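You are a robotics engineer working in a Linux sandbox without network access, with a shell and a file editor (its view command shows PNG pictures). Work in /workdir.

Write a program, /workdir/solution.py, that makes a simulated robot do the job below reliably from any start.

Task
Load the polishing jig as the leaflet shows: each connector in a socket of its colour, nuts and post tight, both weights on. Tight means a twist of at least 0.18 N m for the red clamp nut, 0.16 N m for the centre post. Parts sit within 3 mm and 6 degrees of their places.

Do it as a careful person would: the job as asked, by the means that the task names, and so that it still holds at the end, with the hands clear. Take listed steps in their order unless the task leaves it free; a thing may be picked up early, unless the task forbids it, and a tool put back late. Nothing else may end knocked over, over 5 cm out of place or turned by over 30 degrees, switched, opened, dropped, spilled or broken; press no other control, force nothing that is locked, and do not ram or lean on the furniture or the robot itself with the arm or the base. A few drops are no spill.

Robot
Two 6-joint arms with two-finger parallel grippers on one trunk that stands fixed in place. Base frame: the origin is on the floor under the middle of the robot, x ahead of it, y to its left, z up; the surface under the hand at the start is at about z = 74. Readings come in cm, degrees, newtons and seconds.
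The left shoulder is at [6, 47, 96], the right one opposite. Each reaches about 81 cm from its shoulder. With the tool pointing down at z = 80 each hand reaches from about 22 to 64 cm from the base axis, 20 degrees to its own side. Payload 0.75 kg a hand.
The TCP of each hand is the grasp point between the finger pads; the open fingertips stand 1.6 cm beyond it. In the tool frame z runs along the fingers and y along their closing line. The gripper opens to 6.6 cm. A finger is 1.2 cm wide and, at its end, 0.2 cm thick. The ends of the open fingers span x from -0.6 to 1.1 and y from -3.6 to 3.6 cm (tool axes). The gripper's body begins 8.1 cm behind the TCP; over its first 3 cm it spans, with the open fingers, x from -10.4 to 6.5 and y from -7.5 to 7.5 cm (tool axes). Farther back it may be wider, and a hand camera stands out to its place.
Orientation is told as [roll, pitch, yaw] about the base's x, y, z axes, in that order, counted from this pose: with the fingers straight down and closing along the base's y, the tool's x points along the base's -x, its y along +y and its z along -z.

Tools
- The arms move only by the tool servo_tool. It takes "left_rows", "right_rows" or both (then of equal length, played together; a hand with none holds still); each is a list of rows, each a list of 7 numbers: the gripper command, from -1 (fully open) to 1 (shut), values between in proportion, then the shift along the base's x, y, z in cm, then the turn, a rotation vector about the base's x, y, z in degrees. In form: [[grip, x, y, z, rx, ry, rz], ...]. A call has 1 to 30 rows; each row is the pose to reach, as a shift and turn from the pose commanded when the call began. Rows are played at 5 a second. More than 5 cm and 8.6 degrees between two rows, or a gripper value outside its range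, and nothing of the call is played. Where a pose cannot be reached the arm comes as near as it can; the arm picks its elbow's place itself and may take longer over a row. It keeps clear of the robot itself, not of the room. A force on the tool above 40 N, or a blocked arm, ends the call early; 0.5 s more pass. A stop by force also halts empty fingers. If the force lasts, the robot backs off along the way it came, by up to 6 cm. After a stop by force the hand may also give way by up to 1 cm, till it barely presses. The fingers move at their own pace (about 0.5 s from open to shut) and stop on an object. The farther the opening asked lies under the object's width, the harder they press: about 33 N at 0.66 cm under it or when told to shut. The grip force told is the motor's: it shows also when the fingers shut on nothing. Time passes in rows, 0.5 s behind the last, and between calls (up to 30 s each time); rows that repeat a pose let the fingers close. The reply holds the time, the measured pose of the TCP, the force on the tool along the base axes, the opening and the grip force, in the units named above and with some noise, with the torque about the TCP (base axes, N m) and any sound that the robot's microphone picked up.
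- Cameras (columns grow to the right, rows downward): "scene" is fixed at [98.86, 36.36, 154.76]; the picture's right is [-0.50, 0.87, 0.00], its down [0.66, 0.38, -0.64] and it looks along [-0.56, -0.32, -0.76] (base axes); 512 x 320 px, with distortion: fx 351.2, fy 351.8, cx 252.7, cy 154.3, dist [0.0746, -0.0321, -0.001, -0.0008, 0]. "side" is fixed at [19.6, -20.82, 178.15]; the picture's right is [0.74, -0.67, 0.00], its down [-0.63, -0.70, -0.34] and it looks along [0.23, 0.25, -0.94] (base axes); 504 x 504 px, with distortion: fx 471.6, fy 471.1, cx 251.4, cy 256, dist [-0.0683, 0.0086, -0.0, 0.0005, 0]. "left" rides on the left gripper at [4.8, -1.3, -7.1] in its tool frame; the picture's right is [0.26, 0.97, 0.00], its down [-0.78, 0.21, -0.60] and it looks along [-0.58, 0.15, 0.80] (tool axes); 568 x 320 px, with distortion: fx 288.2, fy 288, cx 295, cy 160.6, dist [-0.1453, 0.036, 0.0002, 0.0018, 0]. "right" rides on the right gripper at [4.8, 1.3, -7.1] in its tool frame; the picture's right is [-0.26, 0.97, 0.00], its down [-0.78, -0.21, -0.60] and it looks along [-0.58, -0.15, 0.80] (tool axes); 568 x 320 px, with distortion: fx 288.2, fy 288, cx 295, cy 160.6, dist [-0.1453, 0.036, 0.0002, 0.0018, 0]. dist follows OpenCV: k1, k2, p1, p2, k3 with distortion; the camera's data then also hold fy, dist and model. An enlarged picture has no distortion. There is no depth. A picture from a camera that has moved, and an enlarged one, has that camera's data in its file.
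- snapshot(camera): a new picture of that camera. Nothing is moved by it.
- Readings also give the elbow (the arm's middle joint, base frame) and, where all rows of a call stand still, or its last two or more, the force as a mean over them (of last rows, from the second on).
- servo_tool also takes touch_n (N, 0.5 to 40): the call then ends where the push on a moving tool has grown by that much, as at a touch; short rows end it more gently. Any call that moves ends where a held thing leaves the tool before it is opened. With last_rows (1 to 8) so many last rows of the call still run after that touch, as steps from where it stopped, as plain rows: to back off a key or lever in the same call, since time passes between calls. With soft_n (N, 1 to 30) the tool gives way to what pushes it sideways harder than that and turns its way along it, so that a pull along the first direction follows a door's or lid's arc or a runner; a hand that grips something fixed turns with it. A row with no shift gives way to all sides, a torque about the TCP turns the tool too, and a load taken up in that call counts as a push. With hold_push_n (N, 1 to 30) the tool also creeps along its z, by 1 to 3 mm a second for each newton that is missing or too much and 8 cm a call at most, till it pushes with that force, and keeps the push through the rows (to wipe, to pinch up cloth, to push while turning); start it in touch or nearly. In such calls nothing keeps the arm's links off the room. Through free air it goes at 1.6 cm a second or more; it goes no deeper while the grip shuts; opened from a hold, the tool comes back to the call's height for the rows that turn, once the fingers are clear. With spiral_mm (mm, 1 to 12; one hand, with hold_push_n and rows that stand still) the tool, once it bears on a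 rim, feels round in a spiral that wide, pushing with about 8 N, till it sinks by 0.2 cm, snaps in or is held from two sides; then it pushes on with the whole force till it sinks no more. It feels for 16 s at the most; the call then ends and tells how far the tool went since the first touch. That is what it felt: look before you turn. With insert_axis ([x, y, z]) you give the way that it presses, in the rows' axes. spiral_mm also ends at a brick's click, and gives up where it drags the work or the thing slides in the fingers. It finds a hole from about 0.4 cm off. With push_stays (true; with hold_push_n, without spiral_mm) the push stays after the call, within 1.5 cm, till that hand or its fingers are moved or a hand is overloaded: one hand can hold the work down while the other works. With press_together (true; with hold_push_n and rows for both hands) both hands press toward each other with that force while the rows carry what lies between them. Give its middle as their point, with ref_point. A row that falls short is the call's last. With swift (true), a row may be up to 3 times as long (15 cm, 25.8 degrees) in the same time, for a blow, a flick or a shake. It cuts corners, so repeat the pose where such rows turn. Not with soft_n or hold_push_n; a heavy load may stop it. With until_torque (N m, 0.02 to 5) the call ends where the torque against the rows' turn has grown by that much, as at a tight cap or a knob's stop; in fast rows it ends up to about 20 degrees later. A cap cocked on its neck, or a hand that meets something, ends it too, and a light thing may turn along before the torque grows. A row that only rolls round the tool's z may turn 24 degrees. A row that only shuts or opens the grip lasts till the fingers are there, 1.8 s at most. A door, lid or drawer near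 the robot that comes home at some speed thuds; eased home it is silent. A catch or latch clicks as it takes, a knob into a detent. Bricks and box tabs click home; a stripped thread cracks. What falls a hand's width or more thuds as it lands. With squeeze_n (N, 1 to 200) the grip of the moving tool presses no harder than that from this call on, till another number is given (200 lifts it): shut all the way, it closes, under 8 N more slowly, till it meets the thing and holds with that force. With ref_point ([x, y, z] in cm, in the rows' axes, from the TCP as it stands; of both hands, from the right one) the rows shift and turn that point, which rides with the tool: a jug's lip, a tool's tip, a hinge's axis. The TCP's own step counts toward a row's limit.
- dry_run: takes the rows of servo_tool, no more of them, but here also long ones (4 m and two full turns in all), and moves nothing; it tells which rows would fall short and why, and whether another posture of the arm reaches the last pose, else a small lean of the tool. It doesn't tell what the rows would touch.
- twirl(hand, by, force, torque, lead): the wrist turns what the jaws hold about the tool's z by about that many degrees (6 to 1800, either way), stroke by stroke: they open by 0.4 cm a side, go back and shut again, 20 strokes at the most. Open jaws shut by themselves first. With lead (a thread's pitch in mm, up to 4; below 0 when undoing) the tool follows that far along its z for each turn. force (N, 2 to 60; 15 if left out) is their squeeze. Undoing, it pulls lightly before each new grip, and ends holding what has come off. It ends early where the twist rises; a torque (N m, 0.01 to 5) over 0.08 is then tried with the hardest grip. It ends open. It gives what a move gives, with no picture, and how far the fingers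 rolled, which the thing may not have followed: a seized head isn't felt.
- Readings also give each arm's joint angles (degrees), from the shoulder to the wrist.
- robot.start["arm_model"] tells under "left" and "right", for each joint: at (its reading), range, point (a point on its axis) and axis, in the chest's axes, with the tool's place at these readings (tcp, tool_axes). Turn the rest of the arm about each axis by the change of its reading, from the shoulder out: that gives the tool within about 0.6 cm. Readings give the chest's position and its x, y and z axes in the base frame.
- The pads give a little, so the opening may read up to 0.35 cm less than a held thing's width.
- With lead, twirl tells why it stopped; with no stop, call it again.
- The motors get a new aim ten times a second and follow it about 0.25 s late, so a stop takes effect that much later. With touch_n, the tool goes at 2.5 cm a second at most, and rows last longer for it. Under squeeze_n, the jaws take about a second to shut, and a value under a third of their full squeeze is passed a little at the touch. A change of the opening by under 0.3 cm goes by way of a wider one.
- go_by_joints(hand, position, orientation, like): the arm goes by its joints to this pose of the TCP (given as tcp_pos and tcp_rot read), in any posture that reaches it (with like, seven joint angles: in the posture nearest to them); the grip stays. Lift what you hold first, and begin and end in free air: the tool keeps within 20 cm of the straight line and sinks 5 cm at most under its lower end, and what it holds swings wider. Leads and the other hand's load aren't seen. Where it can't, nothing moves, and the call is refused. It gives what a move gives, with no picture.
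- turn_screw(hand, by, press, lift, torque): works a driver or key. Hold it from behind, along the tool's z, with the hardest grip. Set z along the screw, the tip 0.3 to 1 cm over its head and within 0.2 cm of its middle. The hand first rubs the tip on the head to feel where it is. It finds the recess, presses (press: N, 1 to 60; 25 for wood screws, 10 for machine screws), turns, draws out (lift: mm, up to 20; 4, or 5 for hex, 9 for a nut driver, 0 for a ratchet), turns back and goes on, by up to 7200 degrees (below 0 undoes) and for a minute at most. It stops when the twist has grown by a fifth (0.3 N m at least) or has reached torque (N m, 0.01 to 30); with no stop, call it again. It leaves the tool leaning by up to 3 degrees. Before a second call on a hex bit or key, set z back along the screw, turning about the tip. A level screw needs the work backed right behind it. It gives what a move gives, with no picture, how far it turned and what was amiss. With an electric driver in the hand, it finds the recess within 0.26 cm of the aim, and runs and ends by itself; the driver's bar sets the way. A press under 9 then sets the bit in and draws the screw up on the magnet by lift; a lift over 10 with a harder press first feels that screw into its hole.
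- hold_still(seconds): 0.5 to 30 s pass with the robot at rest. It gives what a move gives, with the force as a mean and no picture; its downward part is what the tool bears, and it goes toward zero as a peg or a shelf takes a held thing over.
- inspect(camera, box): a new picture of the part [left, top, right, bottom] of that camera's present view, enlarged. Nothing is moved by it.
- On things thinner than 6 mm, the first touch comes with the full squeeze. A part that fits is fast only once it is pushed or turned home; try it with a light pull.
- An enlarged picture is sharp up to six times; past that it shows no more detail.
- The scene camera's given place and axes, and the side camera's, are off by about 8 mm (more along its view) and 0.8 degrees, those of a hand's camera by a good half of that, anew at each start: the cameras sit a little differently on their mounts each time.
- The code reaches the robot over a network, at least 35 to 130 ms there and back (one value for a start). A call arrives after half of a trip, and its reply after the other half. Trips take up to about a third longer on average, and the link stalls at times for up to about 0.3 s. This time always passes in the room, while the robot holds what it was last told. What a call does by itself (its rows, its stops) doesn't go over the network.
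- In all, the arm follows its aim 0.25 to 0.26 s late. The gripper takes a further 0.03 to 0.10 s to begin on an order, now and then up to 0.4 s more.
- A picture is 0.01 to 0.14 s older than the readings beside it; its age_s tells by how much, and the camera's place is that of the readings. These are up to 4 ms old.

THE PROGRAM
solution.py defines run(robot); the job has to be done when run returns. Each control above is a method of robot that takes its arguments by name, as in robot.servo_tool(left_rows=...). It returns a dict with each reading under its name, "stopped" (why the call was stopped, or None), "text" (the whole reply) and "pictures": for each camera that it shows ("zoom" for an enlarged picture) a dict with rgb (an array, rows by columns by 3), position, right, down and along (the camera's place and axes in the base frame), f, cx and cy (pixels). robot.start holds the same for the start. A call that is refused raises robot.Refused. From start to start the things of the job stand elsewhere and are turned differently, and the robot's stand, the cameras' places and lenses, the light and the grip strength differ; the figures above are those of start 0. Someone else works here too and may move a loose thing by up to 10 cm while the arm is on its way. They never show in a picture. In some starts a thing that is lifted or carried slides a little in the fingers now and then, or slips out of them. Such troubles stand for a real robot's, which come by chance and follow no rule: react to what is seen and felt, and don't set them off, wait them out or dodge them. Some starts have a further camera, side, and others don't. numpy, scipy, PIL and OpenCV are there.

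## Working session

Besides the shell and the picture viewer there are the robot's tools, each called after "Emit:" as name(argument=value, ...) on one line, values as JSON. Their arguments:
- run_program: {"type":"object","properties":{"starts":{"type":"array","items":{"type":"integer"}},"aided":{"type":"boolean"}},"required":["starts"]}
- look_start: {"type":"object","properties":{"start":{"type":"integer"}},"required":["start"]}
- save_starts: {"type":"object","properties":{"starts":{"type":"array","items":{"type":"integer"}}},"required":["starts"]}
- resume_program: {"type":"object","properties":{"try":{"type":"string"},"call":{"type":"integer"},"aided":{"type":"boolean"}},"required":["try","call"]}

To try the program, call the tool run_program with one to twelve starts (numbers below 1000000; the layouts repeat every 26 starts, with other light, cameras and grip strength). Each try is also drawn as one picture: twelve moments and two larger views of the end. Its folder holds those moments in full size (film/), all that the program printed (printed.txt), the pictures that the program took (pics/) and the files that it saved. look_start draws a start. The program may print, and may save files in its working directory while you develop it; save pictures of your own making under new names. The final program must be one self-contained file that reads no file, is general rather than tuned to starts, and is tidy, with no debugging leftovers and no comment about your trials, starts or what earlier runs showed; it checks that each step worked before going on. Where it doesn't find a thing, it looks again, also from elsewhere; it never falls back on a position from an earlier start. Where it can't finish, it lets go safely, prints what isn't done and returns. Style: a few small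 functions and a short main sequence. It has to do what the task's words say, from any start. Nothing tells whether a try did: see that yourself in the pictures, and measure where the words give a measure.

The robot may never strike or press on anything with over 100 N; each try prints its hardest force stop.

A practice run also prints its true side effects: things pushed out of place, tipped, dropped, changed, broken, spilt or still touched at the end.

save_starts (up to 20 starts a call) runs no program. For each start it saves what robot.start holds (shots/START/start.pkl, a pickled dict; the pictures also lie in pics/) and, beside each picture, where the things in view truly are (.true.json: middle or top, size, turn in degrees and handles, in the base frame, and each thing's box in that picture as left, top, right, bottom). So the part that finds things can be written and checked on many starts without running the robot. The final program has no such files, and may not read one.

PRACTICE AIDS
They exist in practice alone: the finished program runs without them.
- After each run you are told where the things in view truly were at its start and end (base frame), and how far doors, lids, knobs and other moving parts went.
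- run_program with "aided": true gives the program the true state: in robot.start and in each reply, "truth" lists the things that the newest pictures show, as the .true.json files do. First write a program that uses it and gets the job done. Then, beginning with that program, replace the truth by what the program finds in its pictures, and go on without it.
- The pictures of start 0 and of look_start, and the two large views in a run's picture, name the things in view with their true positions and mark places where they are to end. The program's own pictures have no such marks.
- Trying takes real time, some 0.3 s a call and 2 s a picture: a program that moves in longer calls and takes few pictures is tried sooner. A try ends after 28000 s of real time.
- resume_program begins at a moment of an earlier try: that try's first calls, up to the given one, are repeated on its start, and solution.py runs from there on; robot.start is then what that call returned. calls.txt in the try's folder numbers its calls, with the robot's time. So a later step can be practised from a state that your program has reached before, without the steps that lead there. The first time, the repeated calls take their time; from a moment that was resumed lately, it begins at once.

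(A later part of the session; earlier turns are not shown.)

```bash
cd /workdir && cat src/c_vision.py src/d_arm.py
```

```text
# ---------------------------------------------------------------- pictures

SHADE = 0.5


class View:
    """An undistorted picture with the pose of its camera (x right, y down, z along)."""

    def __init__(self, picture, T=None):
        self.rgb = picture["rgb"].astype(np.float32) / 255
        self.f, self.centre = picture["f"], np.array([picture["cx"], picture["cy"]])
        self.size = np.array(self.rgb.shape[1::-1])
        self.T = camera_pose(picture) if T is None else T
        self.blurs = {}

    def project(self, points):
        local = carry(inv(self.T), points)
        return self.centre + self.f * local[..., :2] / np.maximum(local[..., 2:], 0.1)

    def rays(self, pixels):
        flat = (np.asarray(pixels, float) - self.centre) / self.f
        return np.concatenate([flat, np.ones_like(flat[..., :1])], axis=-1) @ self.T[:3, :3].T

    def on_level(self, pixels, z):
        rays = self.rays(pixels)
        return self.T[:3, 3] + rays * ((z - self.T[2, 3]) / np.minimum(rays[..., 2:], -1e-3))

    def holds(self, pixels, margin=3):
        return ((pixels > margin) & (pixels < self.size - 1 - margin)).all(axis=-1)

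    def colours(self, pixels, blur):
        """Colours at a two-dimensional array of pixels."""
        if blur not in self.blurs:
            self.blurs[blur] = cv2.GaussianBlur(self.rgb, (0, 0), blur)
        return cv2.remap(self.blurs[blur], pixels.astype(np.float32), None, cv2.INTER_LINEAR,
                         borderMode=cv2.BORDER_REPLICATE)


def camera_pose(picture):
    T = pose(picture["position"])
    T[:3, :3] = Rotation.from_matrix(np.c_[picture["right"], picture["down"], picture["along"]]).as_matrix()
    return T


def render(view, things, pixels):
    """Depth, expected colour and index of the thing (-1 for the table) at these pixels."""
    rays, eye = view.rays(pixels), view.T[:3, 3]
    depth, colour, which = np.full(len(rays), np.inf), np.tile(GREEN, (len(rays), 1)), np.full(len(rays), -1)
    for index, thing in enumerate(things):
        shape, T = thing.shape, thing.T
        middle, radius = carry(T, (shape.low + shape.high) / 2), norm(shape.high - shape.low) / 2
        near = np.flatnonzero(norm(np.cross(unit(rays), middle - eye)) < radius)
        if len(near):
            far, plane = shape.cast(carry(inv(T), eye), rays[near] @ T[:3, :3])
            front = far < depth[near]
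            near, plane = near[front], plane[front]
            light = 0.55 + 0.45 * np.clip(shape.planes[plane, :3] @ T[2, :3], -0.4, 1)
            depth[near], colour[near], which[near] = far[front], shape.colours[plane] * light[:, None], index
    return depth, colour, which


class Edges:
    """The edge points of a shape at T that a view should show, and the step in colour expected across each."""

    def __init__(self, view, shape, T, others, most=500):
        found = shape.contour(carry(inv(T), view.T[:3, 3]))
        world = carry(T, found[:, :3])
        pixels = view.project(world)
        tangent = view.project(world + 0.01 * found[:, 3:6] @ T[:3, :3].T) - pixels
        depth = carry(inv(view.T), world)[:, 2]
        keep = np.flatnonzero(view.holds(pixels) & (depth > 2) & (norm(tangent) * depth / view.f > 0.002))
        if len(keep) > 3 * most:
            keep = keep[np.linspace(0, len(keep) - 1, 3 * most).astype(int)]
        bodies = [Thing(shape, T), *others]
        keep = keep[render(view, bodies, pixels[keep])[0] > depth[keep] - 0.08]
        normal = unit(tangent[keep]) @ [[0, 1], [-1, 0]]
        reach = np.maximum(1.5, 0.05 * view.f / depth[keep])[:, None]
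        sides = [render(view, bodies, pixels[keep] + side * reach * normal) for side in (-1, 1)]
        step = sides[1][1] - sides[0][1]
        drawn = found[keep, 6] > 0
        good = (drawn | ~(norm(step) < 0.04)) & np.all([(s[2] < 1) | (s[0] > depth[keep]) for s in sides], axis=0)
        self.blind = (drawn | np.isnan(step[:, 0]))[good]
        before, after = (np.nan_to_num(side[1][good]) for side in sides)
        self.steps = np.stack([unit(after - before), 0.85 * unit(after - SHADE * before),
                               0.85 * unit(SHADE * after - before)], axis=-1).astype(np.float32)
        self.outward = ((sides[0][2] == 0) * 1.0 - (sides[1][2] == 0))[good]
        self.view, self.ray = view, T[:3, 3] - view.T[:3, 3]
        self.pixels, self.normal = pixels[keep[good]], normal[good]
        self.moves = self.jacobian(world[keep[good]], T[:3, 3])

    def jacobian(self, points, origin):
        """How far each point moves in the picture (right, down) for a small step of the pose."""
        local, axes = carry(inv(self.view.T), points), self.view.T[:3, :3].T
        by_shift = (axes[:2] - (local[:, :2] / local[:, 2:])[:, :, None] * axes[2]) * (self.view.f / local[:, 2:, None])
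        return np.concatenate([by_shift, np.radians(np.cross((points - origin)[:, None], by_shift))], axis=2)

    def match(self, steps, some=slice(None)):
        """How well steps in colour (point, sample, channel) agree with the expected ones."""
        size = np.sqrt(np.einsum("psc,psc->ps", steps, steps)) + 1e-6
        along = np.maximum((steps @ self.steps[some]).max(axis=-1), 0)
        return np.where(self.blind[some, None], 0.7 * size, along * along / size)

    def seek(self, reach):
        """Find, so many pixels along each point's normal at most, the likeliest edge: its offset and strength."""
        stride = max(reach / 10, 0.5)
        offsets = np.arange(-12, 13) * stride
        line = self.pixels[:, None] + offsets[:, None] * self.normal[:, None]
        aside = 1.2 * (self.normal @ [[0, 1], [-1, 0]])[:, None]
        colours = sum(self.view.colours(line + k * aside, max(0.7, round(stride * 0.7, 1))) for k in (-1, 0, 1)) / 3
        score = self.match(colours[:, 4:] - colours[:, :-4])
        peak = (score[:, 1:-1] >= score[:, :-2]) & (score[:, 1:-1] >= score[:, 2:])
        best = (peak * np.sqrt(score[:, 1:-1]) * np.exp(-0.7 * (offsets[3:-3] / reach) ** 2)).argmax(axis=1)
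        a, b, c = (score[np.arange(len(score)), best + k] for k in range(3))
        shift = np.clip(0.5 * (a - c) / np.minimum(a - 2 * b + c, -1e-6), -0.5, 0.5)
        self.reach, self.offset, self.strength = reach, offsets[best + 3] + shift * stride, b * peak.any(axis=1)
        self.slopes = np.einsum("pi,pik->pk", self.normal, self.moves)

    def vote(self, step, width):
        """The normal equations of the edges that agree with a step, allowing that blur swells or shrinks an outline."""
        trust = np.clip(self.strength / 0.08 - 0.2, 0, 1) * min(1, 60 / len(self.offset)) / (0.15 + self.reach / 8) ** 2
        weight = trust / (1 + ((self.offset - self.slopes @ step) / (width * max(self.reach, 2.5))) ** 2) ** 2
        columns = np.c_[self.slopes, self.offset, self.outward]
        sums = columns.T * weight @ columns
        sums -= np.outer(sums[7], sums[7]) / (sums[7, 7] + 4)
        return sums[:6, :6], sums[:6, 6]

    def found(self, step):
        """Which points lie on an edge after a step."""
        close = max(1.2, 0.03 * self.view.f / norm(self.ray))
        return (np.abs(self.offset - self.slopes @ step) < close) & (self.strength > 0.025)


class Fit:
    """A shape's pose T as some views show it, the doubt that is left, and the share of its edges found (score)."""

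    def __init__(self, views, shape, guess, doubt, others=(), start=None, reaches=(12, 8, 5, 3, 2)):
        self.T, self.score, self.count = guess if start is None else start, 0.0, 0
        prior = inv(doubt + 1e-8 * np.eye(6))
        for reach in reaches:
            seen = [Edges(view, shape, self.T, others) for view in views]
            seen = [edges for edges in seen if len(edges.pixels) >= 12]
            if not seen:
                self.score = 0.0
                return
            scales = np.array([edges.view.f / norm(edges.ray) for edges in seen])
            for edges, scale in zip(seen, scales / scales.max()):
                edges.seek(max(2, reach * scale))
            step, pull = np.zeros(6), prior @ gap(guess, self.T)
            for width in (1, 0.7, 0.5, 0.35, 0.3, 0.3):
                info, push = map(sum, zip(*(edges.vote(step, width) for edges in seen)))
                step = np.linalg.solve(info + prior, push + pull)
            found = np.concatenate([edges.found(step) for edges in seen])
            self.T, self.doubt, self.count, self.score = nudge(self.T, step), inv(info + prior), len(found), found.mean()


def search(view, shape, guess, doubt, others=(), keep=3):
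    """Poses within the doubt about a guess at which the picture looks most like the shape."""
    edges = Edges(view, shape, guess, others, 200)
    if len(edges.pixels) < 12:
        return []
    some = np.linspace(0, len(edges.pixels) - 1, 110).astype(int)
    root = np.linalg.cholesky(doubt + 1e-8 * np.eye(6))
    pixels, moves, normal = edges.pixels[some], edges.moves[some] @ root, edges.normal[some, None]
    _, sizes, axes = np.linalg.svd(moves.reshape(-1, 6) / np.sqrt(len(some)), full_matrices=False)
    rng = np.random.default_rng(0)
    tries = np.r_[np.zeros((1, 6)), rng.normal(size=(2500, 6))]
    for width in np.clip(sizes[0] / 4, 2, min(12, max(2, np.ptp(pixels, axis=0).min() / 6))) * np.array([1, .7, .5]):
        at = pixels[:, None] + (moves @ tries.T).transpose(0, 2, 1)
        sides = [view.colours(at + k * max(width, 1.5) * normal, round(max(width * 0.6, 0.7), 1)) for k in (-1, 1)]
        score = np.sqrt(np.minimum(edges.match(sides[1] - sides[0], some), 0.4)).mean(axis=0)
        best = tries[np.argsort(0.002 * (tries ** 2).sum(axis=1) - score)[:40]]
        scatter = rng.normal(size=(1200, 6)) * np.minimum(0.7 * width / (sizes + 1e-6), 0.6)
        tries = np.r_[best, np.repeat(best, 30, axis=0) + scatter @ axes]
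    chosen = []
    for one in best:
        if all(norm((one - other) @ axes.T * sizes) > 6 for other in chosen):
            chosen.append(one)
    return [nudge(guess, root @ one) for one in chosen[:keep]]


def find(views, shape, guess, doubt, others=(), enough=0.85, loose=None):
    """The best fit of a shape within the doubt about a guess; with more doubt (loose) if that fits far better."""
    best = Fit(views, shape, guess, doubt, others)
    for view in views:
        for start in search(view, shape, guess, doubt, others) if best.score < enough else ():
            fit = Fit(views, shape, guess, doubt, others, start, (8, 5, 3, 2))
            if fit.score * np.sqrt(fit.count) > best.score * np.sqrt(best.count):
                best = fit
    if loose is not None and best.score < 0.78:
        wide = find(views, shape, guess, doubt + loose, others)
        if wide.score > best.score + 0.1:
            return wide
    return best


# ---------------------------------------------------------------- the arms

class Trouble(Exception):
    """A step did not work."""


DOWN = np.diag([-1.0, 1, -1, 1])
RANGES = np.array([(-120, 120), (-50, 69.3), (14, 160), (-150, 150), (13, 115), (-168, 168)])
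SETS = np.array(list(product((0, 1), repeat=6)))
JITTER = np.array([0.07, 0.17, 0.17, 0.03, 0.03, 0.03])

# How far the aim must lead each joint that moves down (first row) or up its range: a fixed part,
# and a part for each cm that the tool sinks with a degree of that joint, with more for a heavy load.
LAGS = np.array([[-0.15, -0.11, -0.68, -0.1, -0.15, -0.16], [0.15, 0.47, -0.02, 0.1, 0.15, 0.16]])
SAGS = np.array([[0, 2.75, 0, 1.3, 0.65, 0], [0, 0.87, 0, 1.3, 0.65, 0]])
LOAD_SAGS = np.array([[0, 0.35, 0.35, 0, 0, 0], [0, 0.1, 0.1, 0, 0, 0]])


class Linkage:
    """An arm's geometry. Its errors are six joint offsets, two link lengths, the tool's pose and the foot's."""

    SIGMAS = np.array([1.0, 1.0, 1.0, 2, 2, 2, 0.2, 0.2, 0.12, 0.12, 0.2, 0.3, 0.7, 0.3, 4, 4, 0.4, 0.5, 0.5, 4])

    def __init__(self, side, errors=np.zeros(20)):
        self.errors, self.offsets = errors, errors[:6]
        self.signs = np.array([side, 1, 1, side, 1, side])
        self.upper, self.fore = np.array([5.955, 0, 30 + errors[6]]), 30 + errors[7]
        self.hand = pose((0, 0, 19.97)) @ pose(errors[8:11], errors[11:14])
        self.foot = pose(errors[14:17] + (6, -47 * side, 96), errors[17:])

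    def frames(self, joints):
        """The forearm's frame at the wrist, and the tool's."""
        q = np.moveaxis((joints + self.offsets) * self.signs, -1, 0)
        elbow = self.foot @ spin(2, q[0]) @ spin(1, q[1]) @ pose(self.upper) @ spin(1, q[2])
        wrist = elbow @ pose((0, 0, self.fore)) @ spin(2, q[3])
        return wrist, wrist @ spin(1, q[4]) @ spin(2, q[5]) @ self.hand

    def tool(self, joints):
        return self.frames(joints)[1]

    def joints(self, tool):
        """Joint angles for tool poses; a pose out of reach gives an elbow angle outside its range."""
        T = inv(self.foot) @ tool @ inv(self.hand)
        x, y, z = np.moveaxis(T[..., :3, 3], -1, 0)
        upper, crank = norm(self.upper), np.arctan2(self.upper[0], self.upper[2])
        stretch = (x * x + y * y + z * z - upper ** 2 - self.fore ** 2) / (2 * upper * self.fore)
        bend = np.arccos(np.clip(stretch, -1, 1))
        rise = np.arctan2(np.hypot(x, y), z) - np.arctan2(self.fore * np.sin(bend), upper + self.fore * np.cos(bend))
        waist, shoulder, elbow = np.degrees([np.arctan2(y, x), rise - crank, bend + crank])
        M = spin(1, -shoulder - elbow) @ spin(2, -waist) @ T
        wrist = np.degrees([np.arctan2(M[..., 1, 2], M[..., 0, 2]), np.arccos(np.clip(M[..., 2, 2], -1, 1)),
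                            np.arctan2(M[..., 2, 1], -M[..., 2, 0])])
        return np.stack([waist, shoulder, elbow, *wrist], axis=-1) * self.signs - self.offsets

    def room(self, tool):
        """How many degrees the joint nearest to a limit has left at these poses."""
        q = self.joints(tool)
        return np.minimum(q - RANGES[:, 0], RANGES[:, 1] - q).min(axis=-1)


class Arm:
    """One arm: what it is told (aim, and as a pose sent), what it reads (joints), and where its tool truly is."""

    def __init__(self, robot, name):
        self.robot, self.name, self.side = robot, name, 1 if name == "right" else -1
        self.told, self.true = Linkage(self.side), Linkage(self.side)
        self.palm = palm_shape(self.side)
        self.heading, self.grip, self.held = np.zeros(6, int), -1.0, None
        self.read(robot.start)
        self.aim, self.sent = self.joints, self.told.tool(self.joints)

    def read(self, reply):
        T = pose(reply[self.name + "_tcp_pos"])
        T[:3, :3] = Rotation.from_euler("xyz", reply[self.name + "_tcp_rot"], degrees=True).as_matrix()
        self.joints, self.opening = self.told.joints(T @ DOWN), reply[self.name + "_opening"]
        self.reply = reply

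    def order(self, control, **arguments):
        try:
            self.read(getattr(self.robot, control)(**arguments))
        except self.robot.Refused as refusal:
            raise Trouble(f"a move was refused ({refusal})") from None

    @property
    def tool(self):
        return self.true.tool(self.joints)

    def swing(self, joints):
        """Go by the joints, through free air; afterwards the aim is known for sure."""
        T = self.told.tool(joints)
        angles = Rotation.from_matrix((T @ DOWN)[:3, :3]).as_euler("xyz", degrees=True)
        self.order("go_by_joints", hand=self.name, position=T[:3, 3].tolist(), orientation=angles.tolist(),
                   like=np.insert(joints, 2, 0).tolist())
        self.aim, self.sent = joints, T

    def play(self, aims):
        """Send joint aims as rows, rounded as the robot takes them, with more between any two that lie far apart."""
        aims, rows = [np.clip(aim, RANGES[:, 0] - 0.6, RANGES[:, 1] + 0.6) for aim in aims], []
        for a, b in zip([self.aim, *aims], aims):
            step = gap(self.told.tool(b), self.told.tool(a))
            count = int(max(norm(step[:3]) / 4.2, norm(step[3:]) / 7.5, np.abs(b - a).max() / 12)) + 1
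            rows += list(np.linspace(a, b, count + 1)[1:])
        while rows:
            steps = gap(self.told.tool(np.array(rows[:30])), self.sent).round(2)
            count = np.append(norm(steps[:, 3:]) > 75, True).argmax()
            self.order("servo_tool", **{self.name + "_rows": np.insert(steps[:count], 0, self.grip, axis=1).tolist()})
            self.aim, self.sent, rows = rows[count - 1], nudge(self.sent, steps[count - 1]), rows[count:]
            if self.reply["stopped"]:
                self.aim, self.sent = self.joints, self.told.tool(self.joints)
                raise Trouble("the arm was " + self.reply["stopped"])

    def lag(self, joints, heading):
        """How far the aim must lead each joint to keep it moving down (0) or up (1) its range."""
        heights = self.told.tool(joints + 0.1 * np.eye(7, 6))[:, 2, 3]
        heavy = bool(self.held) and self.held.kind in ("post", "weight")
        return (LAGS + (SAGS + heavy * LOAD_SAGS) * (heights[:6] - heights[6]) / 0.1)[heading, range(6)]

    def follow(self, path):
        """Move through joint angles, one row each, with the aim leading by what friction holds back."""
        aims, last = [], self.joints
        for joints in path:
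            moving = np.abs(joints - last) > 0.1
            self.heading = np.where(moving, joints > last, self.heading)
            last = np.where(moving, joints, last)
            aims.append(joints + self.lag(joints, self.heading))
        self.play(aims)

    def trim(self, goal, point, slack, pressing=False):
        """One small move toward a tool pose, by only those joints whose jitter is worth it. Tells if any was."""
        here = self.tool @ point
        moves = gap(self.true.tool(self.joints + 0.01 * np.eye(6)) @ point, here).T / 0.01 / slack[:, None]
        miss = gap(goal @ point, here) / slack
        sets = SETS[SETS[:, 1] >= pressing]
        A = moves * sets[:, None]
        steps = np.linalg.solve(A.transpose(0, 2, 1) @ A + 0.05 * np.eye(6), (miss @ A)[..., None])
        best = (norm((A @ steps)[..., 0] - miss) ** 2 + sets @ (norm(moves.T) * JITTER) ** 2).argmin()
        used, target = sets[best] > 0, self.joints + steps[best, :, 0]
        if not used.any():
            return False
        self.heading = np.where(used, target > self.joints, self.heading)
        lead, back = self.lag(target, self.heading), self.lag(target, 1 - self.heading)
        aim = target + np.where(used, lead, (lead + back) / 2)
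        left = (0.3, 0.08, 0) if np.abs(aim - self.aim).max() > 0.8 else (0,)
        self.play([aim + (self.aim - aim) * share for share in left])
        return True

    def drift(self):
        """How the tool moves for each degree of the shoulder."""
        return gap(self.true.tool(self.joints + 0.1 * np.eye(6)[1]), self.tool)[:3] / 0.1

    def tap(self, depth):
        """Sink by the shoulder alone, which leaves the other joints stuck, so deep or till something is met."""
        top, least, self.heading[1] = self.tool[2, 3], 0.55, 1
        step = np.eye(6)[1] * 0.15 / -self.drift()[2]
        start = np.where(step > 0, self.joints + self.lag(self.joints, self.heading), self.aim)
        for k in range(1, 14):
            self.play([start + k * step])
            sunk = top - self.tool[2, 3]
            behind = 0.15 * k - sunk
            least = min(least, behind) if sunk > 0.06 else least
            if sunk > depth or behind > least + 0.22:
                return
```

```bash
cd /workdir && cat src/e_eye.py src/f_plan.py src/g_move.py
```

```text
# ---------------------------------------------------------------- looking

class Camera:
    """Takes enlarged pictures of whatever lies around given points."""

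    def __init__(self, robot, name):
        self.robot, self.name = robot, name
        first = robot.start["pictures"][name]
        self.lens = np.array([[first["f"], 0, first["cx"]], [0, first.get("fy", first["f"]), first["cy"]], [0, 0, 1]])
        self.dist, self.size = np.array(first.get("dist", np.zeros(5)), float), np.array(first["rgb"].shape[1::-1])
        self.T = camera_pose(first)

    def pixels(self, points, T):
        local = carry(inv(T), points)
        flat = np.clip(local[:, :2] / np.maximum(local[:, 2:], 0.5), -1.3, 1.3)
        return cv2.projectPoints(np.insert(flat, 2, 1, axis=1), np.zeros(3), np.zeros(3), self.lens, self.dist)[0][:, 0]

    def shows(self, points, T):
        """The share of the points that a picture from the camera pose T would hold."""
        pixels = self.pixels(points, T)
        return ((pixels > 8) & (pixels < self.size - 8)).all(axis=1).mean()

    def take(self, T, points=None, margin=0.0):
        """A picture of the points, with a margin in cm, or of everything."""
        low, high = np.zeros(2), self.size
        if points is not None:
            pixels = self.pixels(points, T)
            border = margin * self.lens[0, 0] / norm(points.mean(axis=0) - T[:3, 3])
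            low = np.clip(pixels.min(axis=0) - border, 0, self.size - 40)
            high = np.clip(pixels.max(axis=0) + border, low + 40, self.size)
        return self.robot.inspect(camera=self.name, box=[int(n) for n in (*low, *high)])["pictures"]["zoom"]


class Onlooker(Camera):
    """The fixed scene camera. It takes its bearings from the jig in each picture."""

    def __init__(self, robot):
        super().__init__(robot, "scene")
        self.doubt = spread(1.5, 1.5, 0.7, 0.8, 0.8, 2.5)

    def view(self, points, margin=0.0):
        return View(self.take(self.T, points, margin), self.T)

    def body(self):
        return []

    def unsure(self, T):
        return spread(0.3, 0.3, 0.3, 0.5, 0.5, 0.5)

    def views(self, jig, points, things):
        """A new picture of the jig and some points, in a list that is empty if the jig was not made out."""
        view = self.view(np.r_[points, carry(jig.T, jig.shape.edges[:, :3])], 0.3 + 2 * self.doubt[0, 0] ** 0.5)
        fit = find([view], jig.shape, jig.T, self.doubt, [thing for thing in things if thing is not jig], 0.8)
        if fit.score < 0.6 or fit.count < 100:
            return []
        view.T = self.T = jig.T @ inv(fit.T) @ self.T
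        self.doubt = spread(0.15, 0.15, 0.1, 0.2, 0.2, 0.6)
        return [view]


class Hand(Arm):
    """An arm with its camera, which teaches it its own errors."""

    def __init__(self, robot, name, onlooker):
        super().__init__(robot, name)
        self.camera, self.onlooker = Camera(robot, name), onlooker
        self.mount = self.told_mount = inv(self.tool) @ self.camera.T
        self.mounts, self.lessons = [self.told_mount], []
        self.doubt = spread(*Linkage.SIGMAS)
        self.hold, self.width = np.eye(4), 0.0

    def view(self, points=None, margin=0.0):
        """A new picture. The camera's given pose tells the joints of that moment."""
        picture = self.camera.take(self.tool @ self.mount, points, margin)
        self.camera.T = camera_pose(picture)
        self.mounts.append(inv(self.told.tool(self.joints)) @ self.camera.T)
        self.told_mount = nudge(self.told_mount, np.median(gap(np.array(self.mounts), self.told_mount), axis=0))
        self.joints = self.told.joints(self.camera.T @ inv(self.told_mount))
        return View(picture, self.tool @ self.mount)

    def body(self):
        """The fingers, their load and the palm, as things that may hide or hit others."""
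        load = [Thing(self.held.shape, self.tool @ self.hold)] if self.held else []
        return [Thing(jaws(round(self.opening, 2)), self.tool), *load, Thing(self.palm, self.tool)]

    def find_mount(self):
        """Where the camera truly sits, from how it sees the open fingers. Tells whether they were found."""
        shape, tool = jaws(round(self.opening, 2)), self.tool
        view = self.view(carry(tool, shape.edges[:, :3]), 1.5)
        swing = lever(tool[:3, 3] - view.T[:3, 3])
        fit = find([view], shape, self.tool, swing @ spread(0.5, 0.5, 0.6, 0.5, 0.5, 0.5) @ swing.T, enough=1)
        if fit.score > 0.92:
            self.mount = inv(fit.T) @ view.T
        return fit.score > 0.92

    def unsure(self, T):
        """The doubt that the linkage's errors leave about a thing that is seen at T."""
        moved = np.array([Linkage(self.side, self.true.errors + e).tool(self.joints) for e in 0.01 * np.eye(20)])
        slopes = lever(T[:3, 3] - self.tool[:3, 3]) @ gap(moved, self.tool).T / 0.01
        return 2 * slopes @ self.doubt @ slopes.T + spread(0.06, 0.06, 0.06, 0.15, 0.15, 0.15)

    def sight(self, thing, doubt, things, loose=None, views=()):
        """Fit a thing, whose pose has that doubt, to a new picture and any further views."""
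        view = self.view(carry(thing.T, thing.shape.edges[:, :3]), 0.7 + 2.5 * np.sqrt(doubt.diagonal()[:3].max()))
        others = [other for other in self.body() + things if other not in (thing, self.held)]
        return find([view, *views], thing.shape, thing.T, doubt, others, loose=loose)

    def spot(self, thing, doubt, things, loose=None):
        """Correct a thing's pose from a new picture. Tells whether it was there."""
        fit = self.sight(thing, doubt, things, loose)
        if fit.score > 0.4:
            thing.T = fit.T
        return fit.score > 0.4

    def learn(self, fit, jig):
        """Keep this look at the jig as a lesson."""
        trust = inv(fit.doubt + spread(0.02, 0.02, 0.02, 0.05, 0.05, 0.05))
        self.lessons.append((self.camera.T, inv(self.tool) @ fit.T, trust))
        self.refit(jig)

    def refit(self, jig):
        """Fit the linkage's errors to all lessons."""
        cameras, seen, trust = map(np.array, zip(*self.lessons))
        joints, errors = self.told.joints(cameras @ inv(self.told_mount)), self.true.errors
        prior = inv(spread(*Linkage.SIGMAS))
        for turn in range(5):
            misses = np.array([gap(Linkage(self.side, errors + e).tool(joints) @ seen, jig.T)
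                               for e in 0.01 * np.eye(21, 20)])
            slopes, miss = (misses[:20] - misses[20]) / 0.01, misses[20]
            weights = trust / (1 + (turn > 1) * np.einsum("ni,nij,nj->n", miss, trust, miss) / 25)[:, None, None]
            pull = np.einsum("kni,nij->knj", slopes, weights).reshape(20, -1)
            self.doubt = inv(pull @ slopes.reshape(20, -1).T + prior)
            errors = errors - self.doubt @ (pull @ miss.ravel() + prior @ errors)
        self.true = Linkage(self.side, errors)

    def holds(self):
        """Whether the fingers stand as far apart as the load is wide."""
        return abs(self.opening - self.width + 0.12) < 0.2

    def take(self, part):
        """Count a part as the load, which the shut fingers have centred between them."""
        part.rest_on(None)
        self.held, self.hold = part, inv(self.tool) @ part.T
        self.hold[1, 3] -= carry(self.hold, GRIPS[part.kind].point)[1]

    def slip(self, *sigmas):
        """The doubt about the load's pose if it may have slid along and turned about the fingertips' axes so far."""
        axes = lever(self.tool[:3, :3] @ (self.hold[:3, 3] - TIP)) @ np.kron(np.eye(2), self.tool[:3, :3])
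        return axes @ spread(*sigmas) @ axes.T

    def feel(self, things, jig=None):
        """Correct how the load sits in the fingers from a picture of it, and over the jig from the onlooker's too."""
        part = self.held
        if not self.holds():
            raise Trouble("it slipped out")
        points = carry(self.tool @ self.hold, part.shape.edges[:, :3])
        view, firm = self.view(points, 0.8), self.slip(0.06, 0.04, 0.06, 1.5, 1.5, 1.5)
        part.T, others = self.tool @ self.hold, self.body()[::2] + [thing for thing in things if thing is not part]
        fit = find([view], part.shape, part.T, firm, others, 0.7, self.slip(0.3, 0.1, 0.3, 3, 8, 4))
        if fit.score > 0.45:
            part.T = fit.T
        if jig:
            fit = Fit([view, *self.onlooker.views(jig, points, [*others, part])], part.shape, part.T, firm, others)
            part.T = fit.T if fit.score > 0.45 else part.T
        self.hold = inv(self.tool) @ part.T


# ---------------------------------------------------------------- choosing grasps

AZIMUTHS, SLANTS = np.arange(0, 360, 15), np.arange(-180, 180, 5)
BACK = pose((0, 0, -7))
DETOUR, HOPELESS, GRAZE = 5, 20, -0.15

# One move of a part: who takes it how, and where to. In a rough one, grip and end are those of a mark on the part.
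Leg = namedtuple("Leg", "cost hand part grip end mark", defaults=[None])


class Grips:
    """The ways to hold a kind of part: from any azimuth about its axis, at any slant to it.

    Where the jaws meet a flat side askew, they turn the part square as they shut.
    """

    def __init__(self, height, depth, widths, alike, lying, skews=0):
        self.point, self.lying = UP * height, lying
        self.poses = spin(2, AZIMUTHS)[:, None] @ pose(self.point) @ spin(1, -SLANTS) @ DOWN @ pose(TIP * (-1, 0, 0))
        self.poses = self.poses @ pose(-UP * depth)
        self.widths, self.skews = np.resize(widths, len(AZIMUTHS)), np.resize(skews, len(AZIMUTHS))
        self.spans, self.square = self.widths + 0.05 * np.abs(self.skews), (AZIMUTHS - self.skews) % 360 // 15
        self.turns = np.arange(0, 360, alike)


GRIPS = {"bar": Grips(0.45, 1.2, [1.8, 1.8, 1.8, 1.8, 0, 0, 5.6, 0, 0, 1.8, 1.8, 1.8], 180, 90,
                      [0, 15, 30, 45, 0, 0, 0, 0, 0, -45, -30, -15]),
         "nut": Grips(2.55, 0.8, 2.56, 15, 75), "post": Grips(7.3, 0.8, 2.96, 15, 85),
         "weight": Grips(0.7, 0.9, 4.78, 15, 90), **{colour: Grips(3.4, 1.15, 0.53, 180, 90) for colour in PLASTIC},
         "pinch": Grips(0.5, 1.1, 5.3, 15, 90), "hook": Grips(0.3, 0.9, 0.01, 15, 90)}


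def gape(width):
    """The opening with which the fingers go round a part."""
    return round(min(width + 1.3, OPEN), 2)


def clearance(shape, poses, things):
    """How far a shape stays from the things at each of these poses."""
    least, skin, back = np.full(len(poses), 9.0), carry(poses, shape.skin), inv(poses)
    low, high = skin.min(axis=(0, 1)) - 2, skin.max(axis=(0, 1)) + 2
    for thing in things:
        points = carry(thing.T, thing.shape.skin)
        if (points.min(axis=0) < high).all() and (points.max(axis=0) > low).all():
            least = np.minimum(least, thing.shape.clearance(carry(inv(thing.T), skin)).min(axis=1))
            points = points[((points > low) & (points < high)).all(axis=1)]
            least = np.minimum(least, shape.clearance(carry(back, points)).min(axis=1, initial=9))
    return least


def height_of(shape, poses):
    """How high a shape's lowest point lies above the table."""
    return (poses[..., 2, :3] @ shape.skin.T).min(axis=-1) + poses[..., 2, 3] - TABLE


def tools_for(part, T):
    """The tool's pose for every grasp on a part at T, with the fingertips kept off what it rests on."""
    tools = T @ GRIPS[part.kind].poses
    tips = carry(tools, TIP + [(-0.51, 0, 0), (0.51, 0, 0)])[..., 2].min(axis=-1) - TABLE
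    tools[..., 2, 3] += np.clip(height_of(part.shape, T) + 0.17 - tips, 0, 0.9)
    return tools


def elbow_room(hand, tools, span, others):
    """How free the fingers and the palm are at these tool poses and on the way there, in the fingers' measure."""
    free = np.full(len(tools), 9.0)
    for shape, back in ((jaws(gape(span)), 0), (hand.palm, 0), (jaws(round(span, 2)), 0), (jaws(gape(span)), 2),
                        (hand.palm, 6)):
        able = free > GRAZE
        if able.any():
            poses = tools[able] @ pose(-UP * back)
            least = clearance(shape, poses, others)
            if shape is hand.palm:
                least = np.minimum(least, height_of(shape, poses)) - 0.5
                least = np.minimum(least / 3, least)
            free[able] = np.where(height_of(shape, poses) > 0.05, np.minimum(free[able], least), GRAZE)
    return free


def grasp_costs(hand, part, T, others):
    """How awkward each grasp on a part at T is for a hand: infinite where it cannot be done."""
    grips, tools = GRIPS[part.kind], tools_for(part, raised(T, max(0, -height_of(part.shape, T))))
    costs = np.full(tools.shape[:2], np.inf)
    for span in np.unique(grips.spans[grips.spans > 0]):
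        able = (tools[..., 2, 2] < -0.2) & (np.abs(tools[..., 2, 1]) < 0.2) & (grips.spans == span)[:, None]
        able[able] = hand.true.room(tools[able]) > 1
        if able.any():
            some = tools[able]
            room = np.min([hand.true.room(poses) for poses in (some, raised(some, 4), some @ BACK)], axis=0)
            free, elbow = elbow_room(hand, some, span, others), hand.true.joints(some)[:, 2]
            cost = 3 * np.exp(-room / 7) + 2 * np.exp((30 - elbow) / 12) + 5 * np.exp(-free / 0.17) + 3 * some[:, 2, 2]
            costs[able] = np.where((room > 0.5) & (free > GRAZE), cost + 3 + (span > 5), np.inf)
    return costs + (np.abs(SLANTS - 50) > 45) + np.abs(grips.skews)[:, None] / 15


def placings(hands, part, T, others, turns):
    """The poses of a part at T, turned about its axis, with the costs [pose, hand, azimuth, slant] of holding it."""
    costs = np.array([grasp_costs(hand, part, T, others) for hand in hands], np.float32)
    return T @ spin(2, turns), np.array([np.roll(costs, -turn // 15, axis=1) for turn in turns])


def free_spots(part, others, count):
    """Places on the table that both hands reach well, with more room about them for a taller part."""
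    spots = np.array(list(product(np.arange(29, 52, 1.5), np.arange(-30, 30, 1.5), [TABLE])))
    taken = cKDTree(np.concatenate([carry(thing.T, thing.shape.skin)[:, :2] for thing in others if thing is not STAND]))
    room = np.minimum(taken.query(spots[:, :2])[0], max(7, part.shape.high[2]))
    room[np.any([t.shape.clearance(carry(inv(t.T), spots + 0.3 * UP)) < 0 for t in others], axis=0)] = 0
    chosen = []
    for k in np.argsort(0.4 * np.abs(spots[:, 1]) + 0.6 * np.abs(spots[:, 0] - 36) - 2.5 * room):
        if room[k] > 3 and len(chosen) < count and all(norm(spots[k] - other) > 7 for other in chosen):
            chosen.append(spots[k])
    return chosen


def resting(part, spot, heading, tilt):
    """The pose of a part that touches the table at that tilt, with its grip over the spot."""
    T = pose(spot) @ spin(2, heading) @ spin(1, tilt) @ pose(-GRIPS[part.kind].point)
    return raised(T, -height_of(part.shape, T))


def stopovers(hands, part, others):
    """Poses in which to set a part down on the table, the costs of doing so, and those of taking it up again."""
    lying, tilt = GRIPS[part.kind].lying, tilt_of(part.T)
    ways = [(spot, 0, 0, 0) for spot in free_spots(part, others, 5)]
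    if tilt > 45 and part.kind not in ("bar", "weight"):
        ways += [(spot, heading, lying + 28 * (tilt > 120), lying)
                 for spot, *_ in ways[:3] for heading in range(0, 360, 30)]
    found = []
    for spot, heading, held, rest in ways:
        poses, put = placings(hands, part, resting(part, spot, heading, held), others, AZIMUTHS)
        take = put if rest == held else placings(hands, part, resting(part, spot, heading, rest), others, AZIMUTHS)[1]
        found.append((poses, put[:, :, GRIPS[part.kind].square], take))
    return [np.concatenate(column) for column in zip(*found)]


def plan(hands, part, seat, things, stops=(0, 3)):
    """The next leg of a part's cheapest way to its seat, with so few to so many stopovers."""
    grips, others = GRIPS[part.kind], [thing for thing in things if thing is not part]
    ends, last = placings(hands, part, seat.T, others, grips.turns)
    last = np.max([np.roll(last, k, axis=2) for k in range(4 if seat.threaded else 1)], axis=0)
    costs = last = last[:, :, grips.square]
    if stops[1]:
        poses, put, take = stopovers(hands, part, others)
        ends = np.r_[ends, poses]
        for _ in range(stops[1]):
            onward = (take + costs.min(axis=0)).min(axis=(1, 2, 3), keepdims=True)
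            costs = np.r_[last, put + onward + DETOUR]
    total = costs + [grasp_costs(hand, part, part.T, others) for hand in hands]
    total[:len(last) * stops[0]] = np.inf
    end, hand, *grip = np.unravel_index(total.argmin(), total.shape)
    return Leg(total.min(), hands[hand], part, tuple(grip), ends[end])


def pinches(hands, part, things):
    """Legs that carry a part to a free spot by a pinch at its middle, from whichever side that can be had."""
    x, y, z = carry(part.T, (part.shape.low + part.shape.high) / 2)
    mark = Thing(SHAPES["weight"], pose((x, y, z - 0.4)), "pinch", part)
    ends, put, _ = stopovers(hands, mark, things)
    total = put + [grasp_costs(hand, mark, mark.T, things) for hand in hands]
    end, hand, *grip = np.unravel_index(total.argmin(), total.shape)
    yield Leg(total.min(), hands[hand], part, tuple(grip), raised(ends[end], z - 0.4 - TABLE), mark)


def drags(hands, bar, things):
    """Legs that draw a bar along its length, with the shut fingertips hooked in its leading hole."""
    others = [thing for thing in things if thing is not bar]
    for way, far in product((-1, 1), (3, 5, 7, 9)):
        path = bar.T @ np.array([pose((way * k, 0, 0.1)) for k in range(1, far + 1)])
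        mark = Thing(SHAPES["weight"], bar.T @ pose((1.9 * way, 0, 0.8)), "hook", bar)
        end, after = mark.T @ pose((way * far, 0, 0)), hardship(hands, Thing(bar.shape, path[-1], "bar"), others)
        if after < HOPELESS and clearance(bar.shape, path, others).min() > 0:
            total = np.array([sum(grasp_costs(hand, mark, T, others) for T in (mark.T, end)) for hand in hands])
            hand, *grip = np.unravel_index(total.argmin(), total.shape)
            yield Leg(total.min() + after, hands[hand], bar, tuple(grip), end, mark)


def rough_plan(hands, part, things):
    """The best leg for a part that no proper grasp reaches."""
    flat_bar = part.kind == "bar" and tilt_of(part.T) < 10
    return min(*pinches(hands, part, things), *(drags(hands, part, things) if flat_bar else ()),
               Leg(np.inf, None, part, None, None), key=lambda leg: leg.cost)


def hardship(hands, part, things):
    """The cost of the best grasp on a part, up to a limit."""
    others = [thing for thing in things if thing is not part]
    return min(HOPELESS, *(grasp_costs(hand, part, part.T, others).min() for hand in hands))


def in_the_way(hands, part, seats, things):
    """Whether a part will be hard to reach when its turn comes, or makes another part or a seat so."""
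    turn = max(k for k, seat in enumerate(seats) if seat.kind == part.kind)
    others = [thing for thing in things if thing is not part]
    near = [thing for thing in others + seats[:turn] if thing.kind in GRIPS
            and norm(gap(thing.T, part.T)[:2]) < 5 + 1.3 * part.shape.high[2]]
    return hardship(hands, part, others + seats[:turn]) > max(hardship(hands, part, others) + 2, 5) or any(
        hardship(hands, thing, things) > hardship(hands, thing, others) + 3 for thing in near)


def nearest_stopover(hand, things):
    """A pose in which a hand can leave its load on the table."""
    part, others = hand.held, [thing for thing in things if thing is not hand.held]
    part.T = hand.tool @ hand.hold
    poses, put, _ = stopovers([hand], part, others)
    misfit = norm(gap(GRIPS[part.kind].poses.reshape(-1, 4, 4), inv(hand.hold)))
    return poses[put.reshape(len(poses), -1)[:, misfit.argmin()].argmin()]


# ---------------------------------------------------------------- moving

MIDDLE = np.array([53, 0, TABLE])
FINE = np.array([0.05, 0.05, 0.15, 1.2, 1.2, 1.5])
ROUTES = sorted(product((0, 2, 4, 7, 10, 14, 19), (0, 12, 25, 40)), key=lambda route: route[0] + 0.3 * route[1])


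def eased(count):
    s = np.linspace(0, 1, count + 1)[1:]
    return s * s * (3 - 2 * s)


def ramp(start, end, pace):
    return start + np.outer(eased(int(np.abs(end - start).max() / pace) + 2), end - start)


def leeway(hand, joints, things):
    """How far the hand and its load stay from everything along a path of joint angles."""
    tools = hand.true.tool(joints)
    others = [thing for thing in things if thing is not hand.held]
    bodies = [(piece.shape, tools @ inv(hand.tool) @ piece.T) for piece in hand.body()]
    return min(np.minimum(clearance(shape, poses, others), height_of(shape, poses)).min() - 0.5 * (shape is hand.palm)
               for shape, poses in bodies)


def travel(hand, goal, things):
    """Go through free air to a tool pose, lifted and drawn in as far as the things on the way ask."""
    start, end, found = hand.joints, hand.true.joints(goal), []
    if np.abs(end - start).max() < 1:
        return
    need = min(1.5, leeway(hand, np.array([start, end]), things) + 0.5)
    for lift, draw in ROUTES:
        up, back = np.array([0, -lift, 0, 0, 0, 0]), np.array([0, -0.6, 1, 0, 0, 0]) * draw
        stops = [start, start + up, start + up + back, end + up + back, end + up, end]
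        legs = [ramp(a, b, 4) for a, b in zip(stops, stops[1:]) if np.abs(b - a).max() > 0]
        found.append((leeway(hand, np.concatenate(legs[1:-1] if lift else legs), things), legs))
        if found[-1][0] >= need:
            break
    free, legs = max(found, key=lambda route: route[0])
    if free < 0:
        raise Trouble("the way is blocked")
    hand.follow(np.concatenate(legs))


def glide(hand, goal, pace=1.0):
    """Go straight to a tool pose, so many cm a row."""
    start = hand.tool
    step = gap(goal, start)
    path = np.array([nudge(start, s * step) for s in eased(int(max(norm(step[:3]) / pace, norm(step[3:]) / 4)) + 2)])
    hand.follow(hand.true.joints(path))


def settle(hand, goal, point, slack=FINE):
    """Trim till a point that rides with the tool is where the goal puts it."""
    for _ in range(6):
        miss = gap(hand.tool @ point, goal @ point)
        if norm(miss[:3]) > 2 or norm(miss[3:]) > 12:
            raise Trouble("the hand did not get there")
        if norm(miss / slack) < 1.6 or not hand.trim(goal, point, slack):
            break


def set_jaws(hand, opening):
    hand.grip = float(np.clip(1 - 2 * opening / OPEN, -1, 1))
    hand.play([hand.aim] * 2)


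def parking(hand):
    """A high pose at the arm's own side, swung outward as far as it takes to leave the onlooker's view free."""
    wrists, tools = hand.told.frames(np.array([(waist, -14, 113, 0, 81, 0) for waist in (0, -30, -55)]))
    aside = norm(np.cross(wrists[:, :3, 3] - MIDDLE, unit(hand.onlooker.T[:3, 3] - MIDDLE)))
    return tools[np.minimum(aside, 15).argmax()]


def park(hands, things):
    for hand in hands:
        if norm(gap(hand.tool, parking(hand))[:3]) > 3:
            travel(hand, parking(hand), things)


def outlook(hand, target, things, turn, slant, far, roll=0, floor=TABLE):
    """A free pose in reach from which the camera sees a target, so many degrees round from the shoulder's side."""
    outward = unit((target - hand.true.foot[:3, 3]) * (1, 1, 0))
    T = spin(2, heading_of(outward) + turn) @ spin(1, -slant) @ DOWN @ spin(2, roll)
    T[:3, 3] = target - carry(T @ hand.mount, (0, -0.2 * far, far))
    T[2, 3] = max(T[2, 3], floor)
    for _ in range(25):
        if hand.true.room(T) < 3:
            T = pose(-outward) @ T
        elif leeway(hand, hand.true.joints(T[None]), things) < 2:
            T = raised(T, 1)
        else:
            return T
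    return None
```

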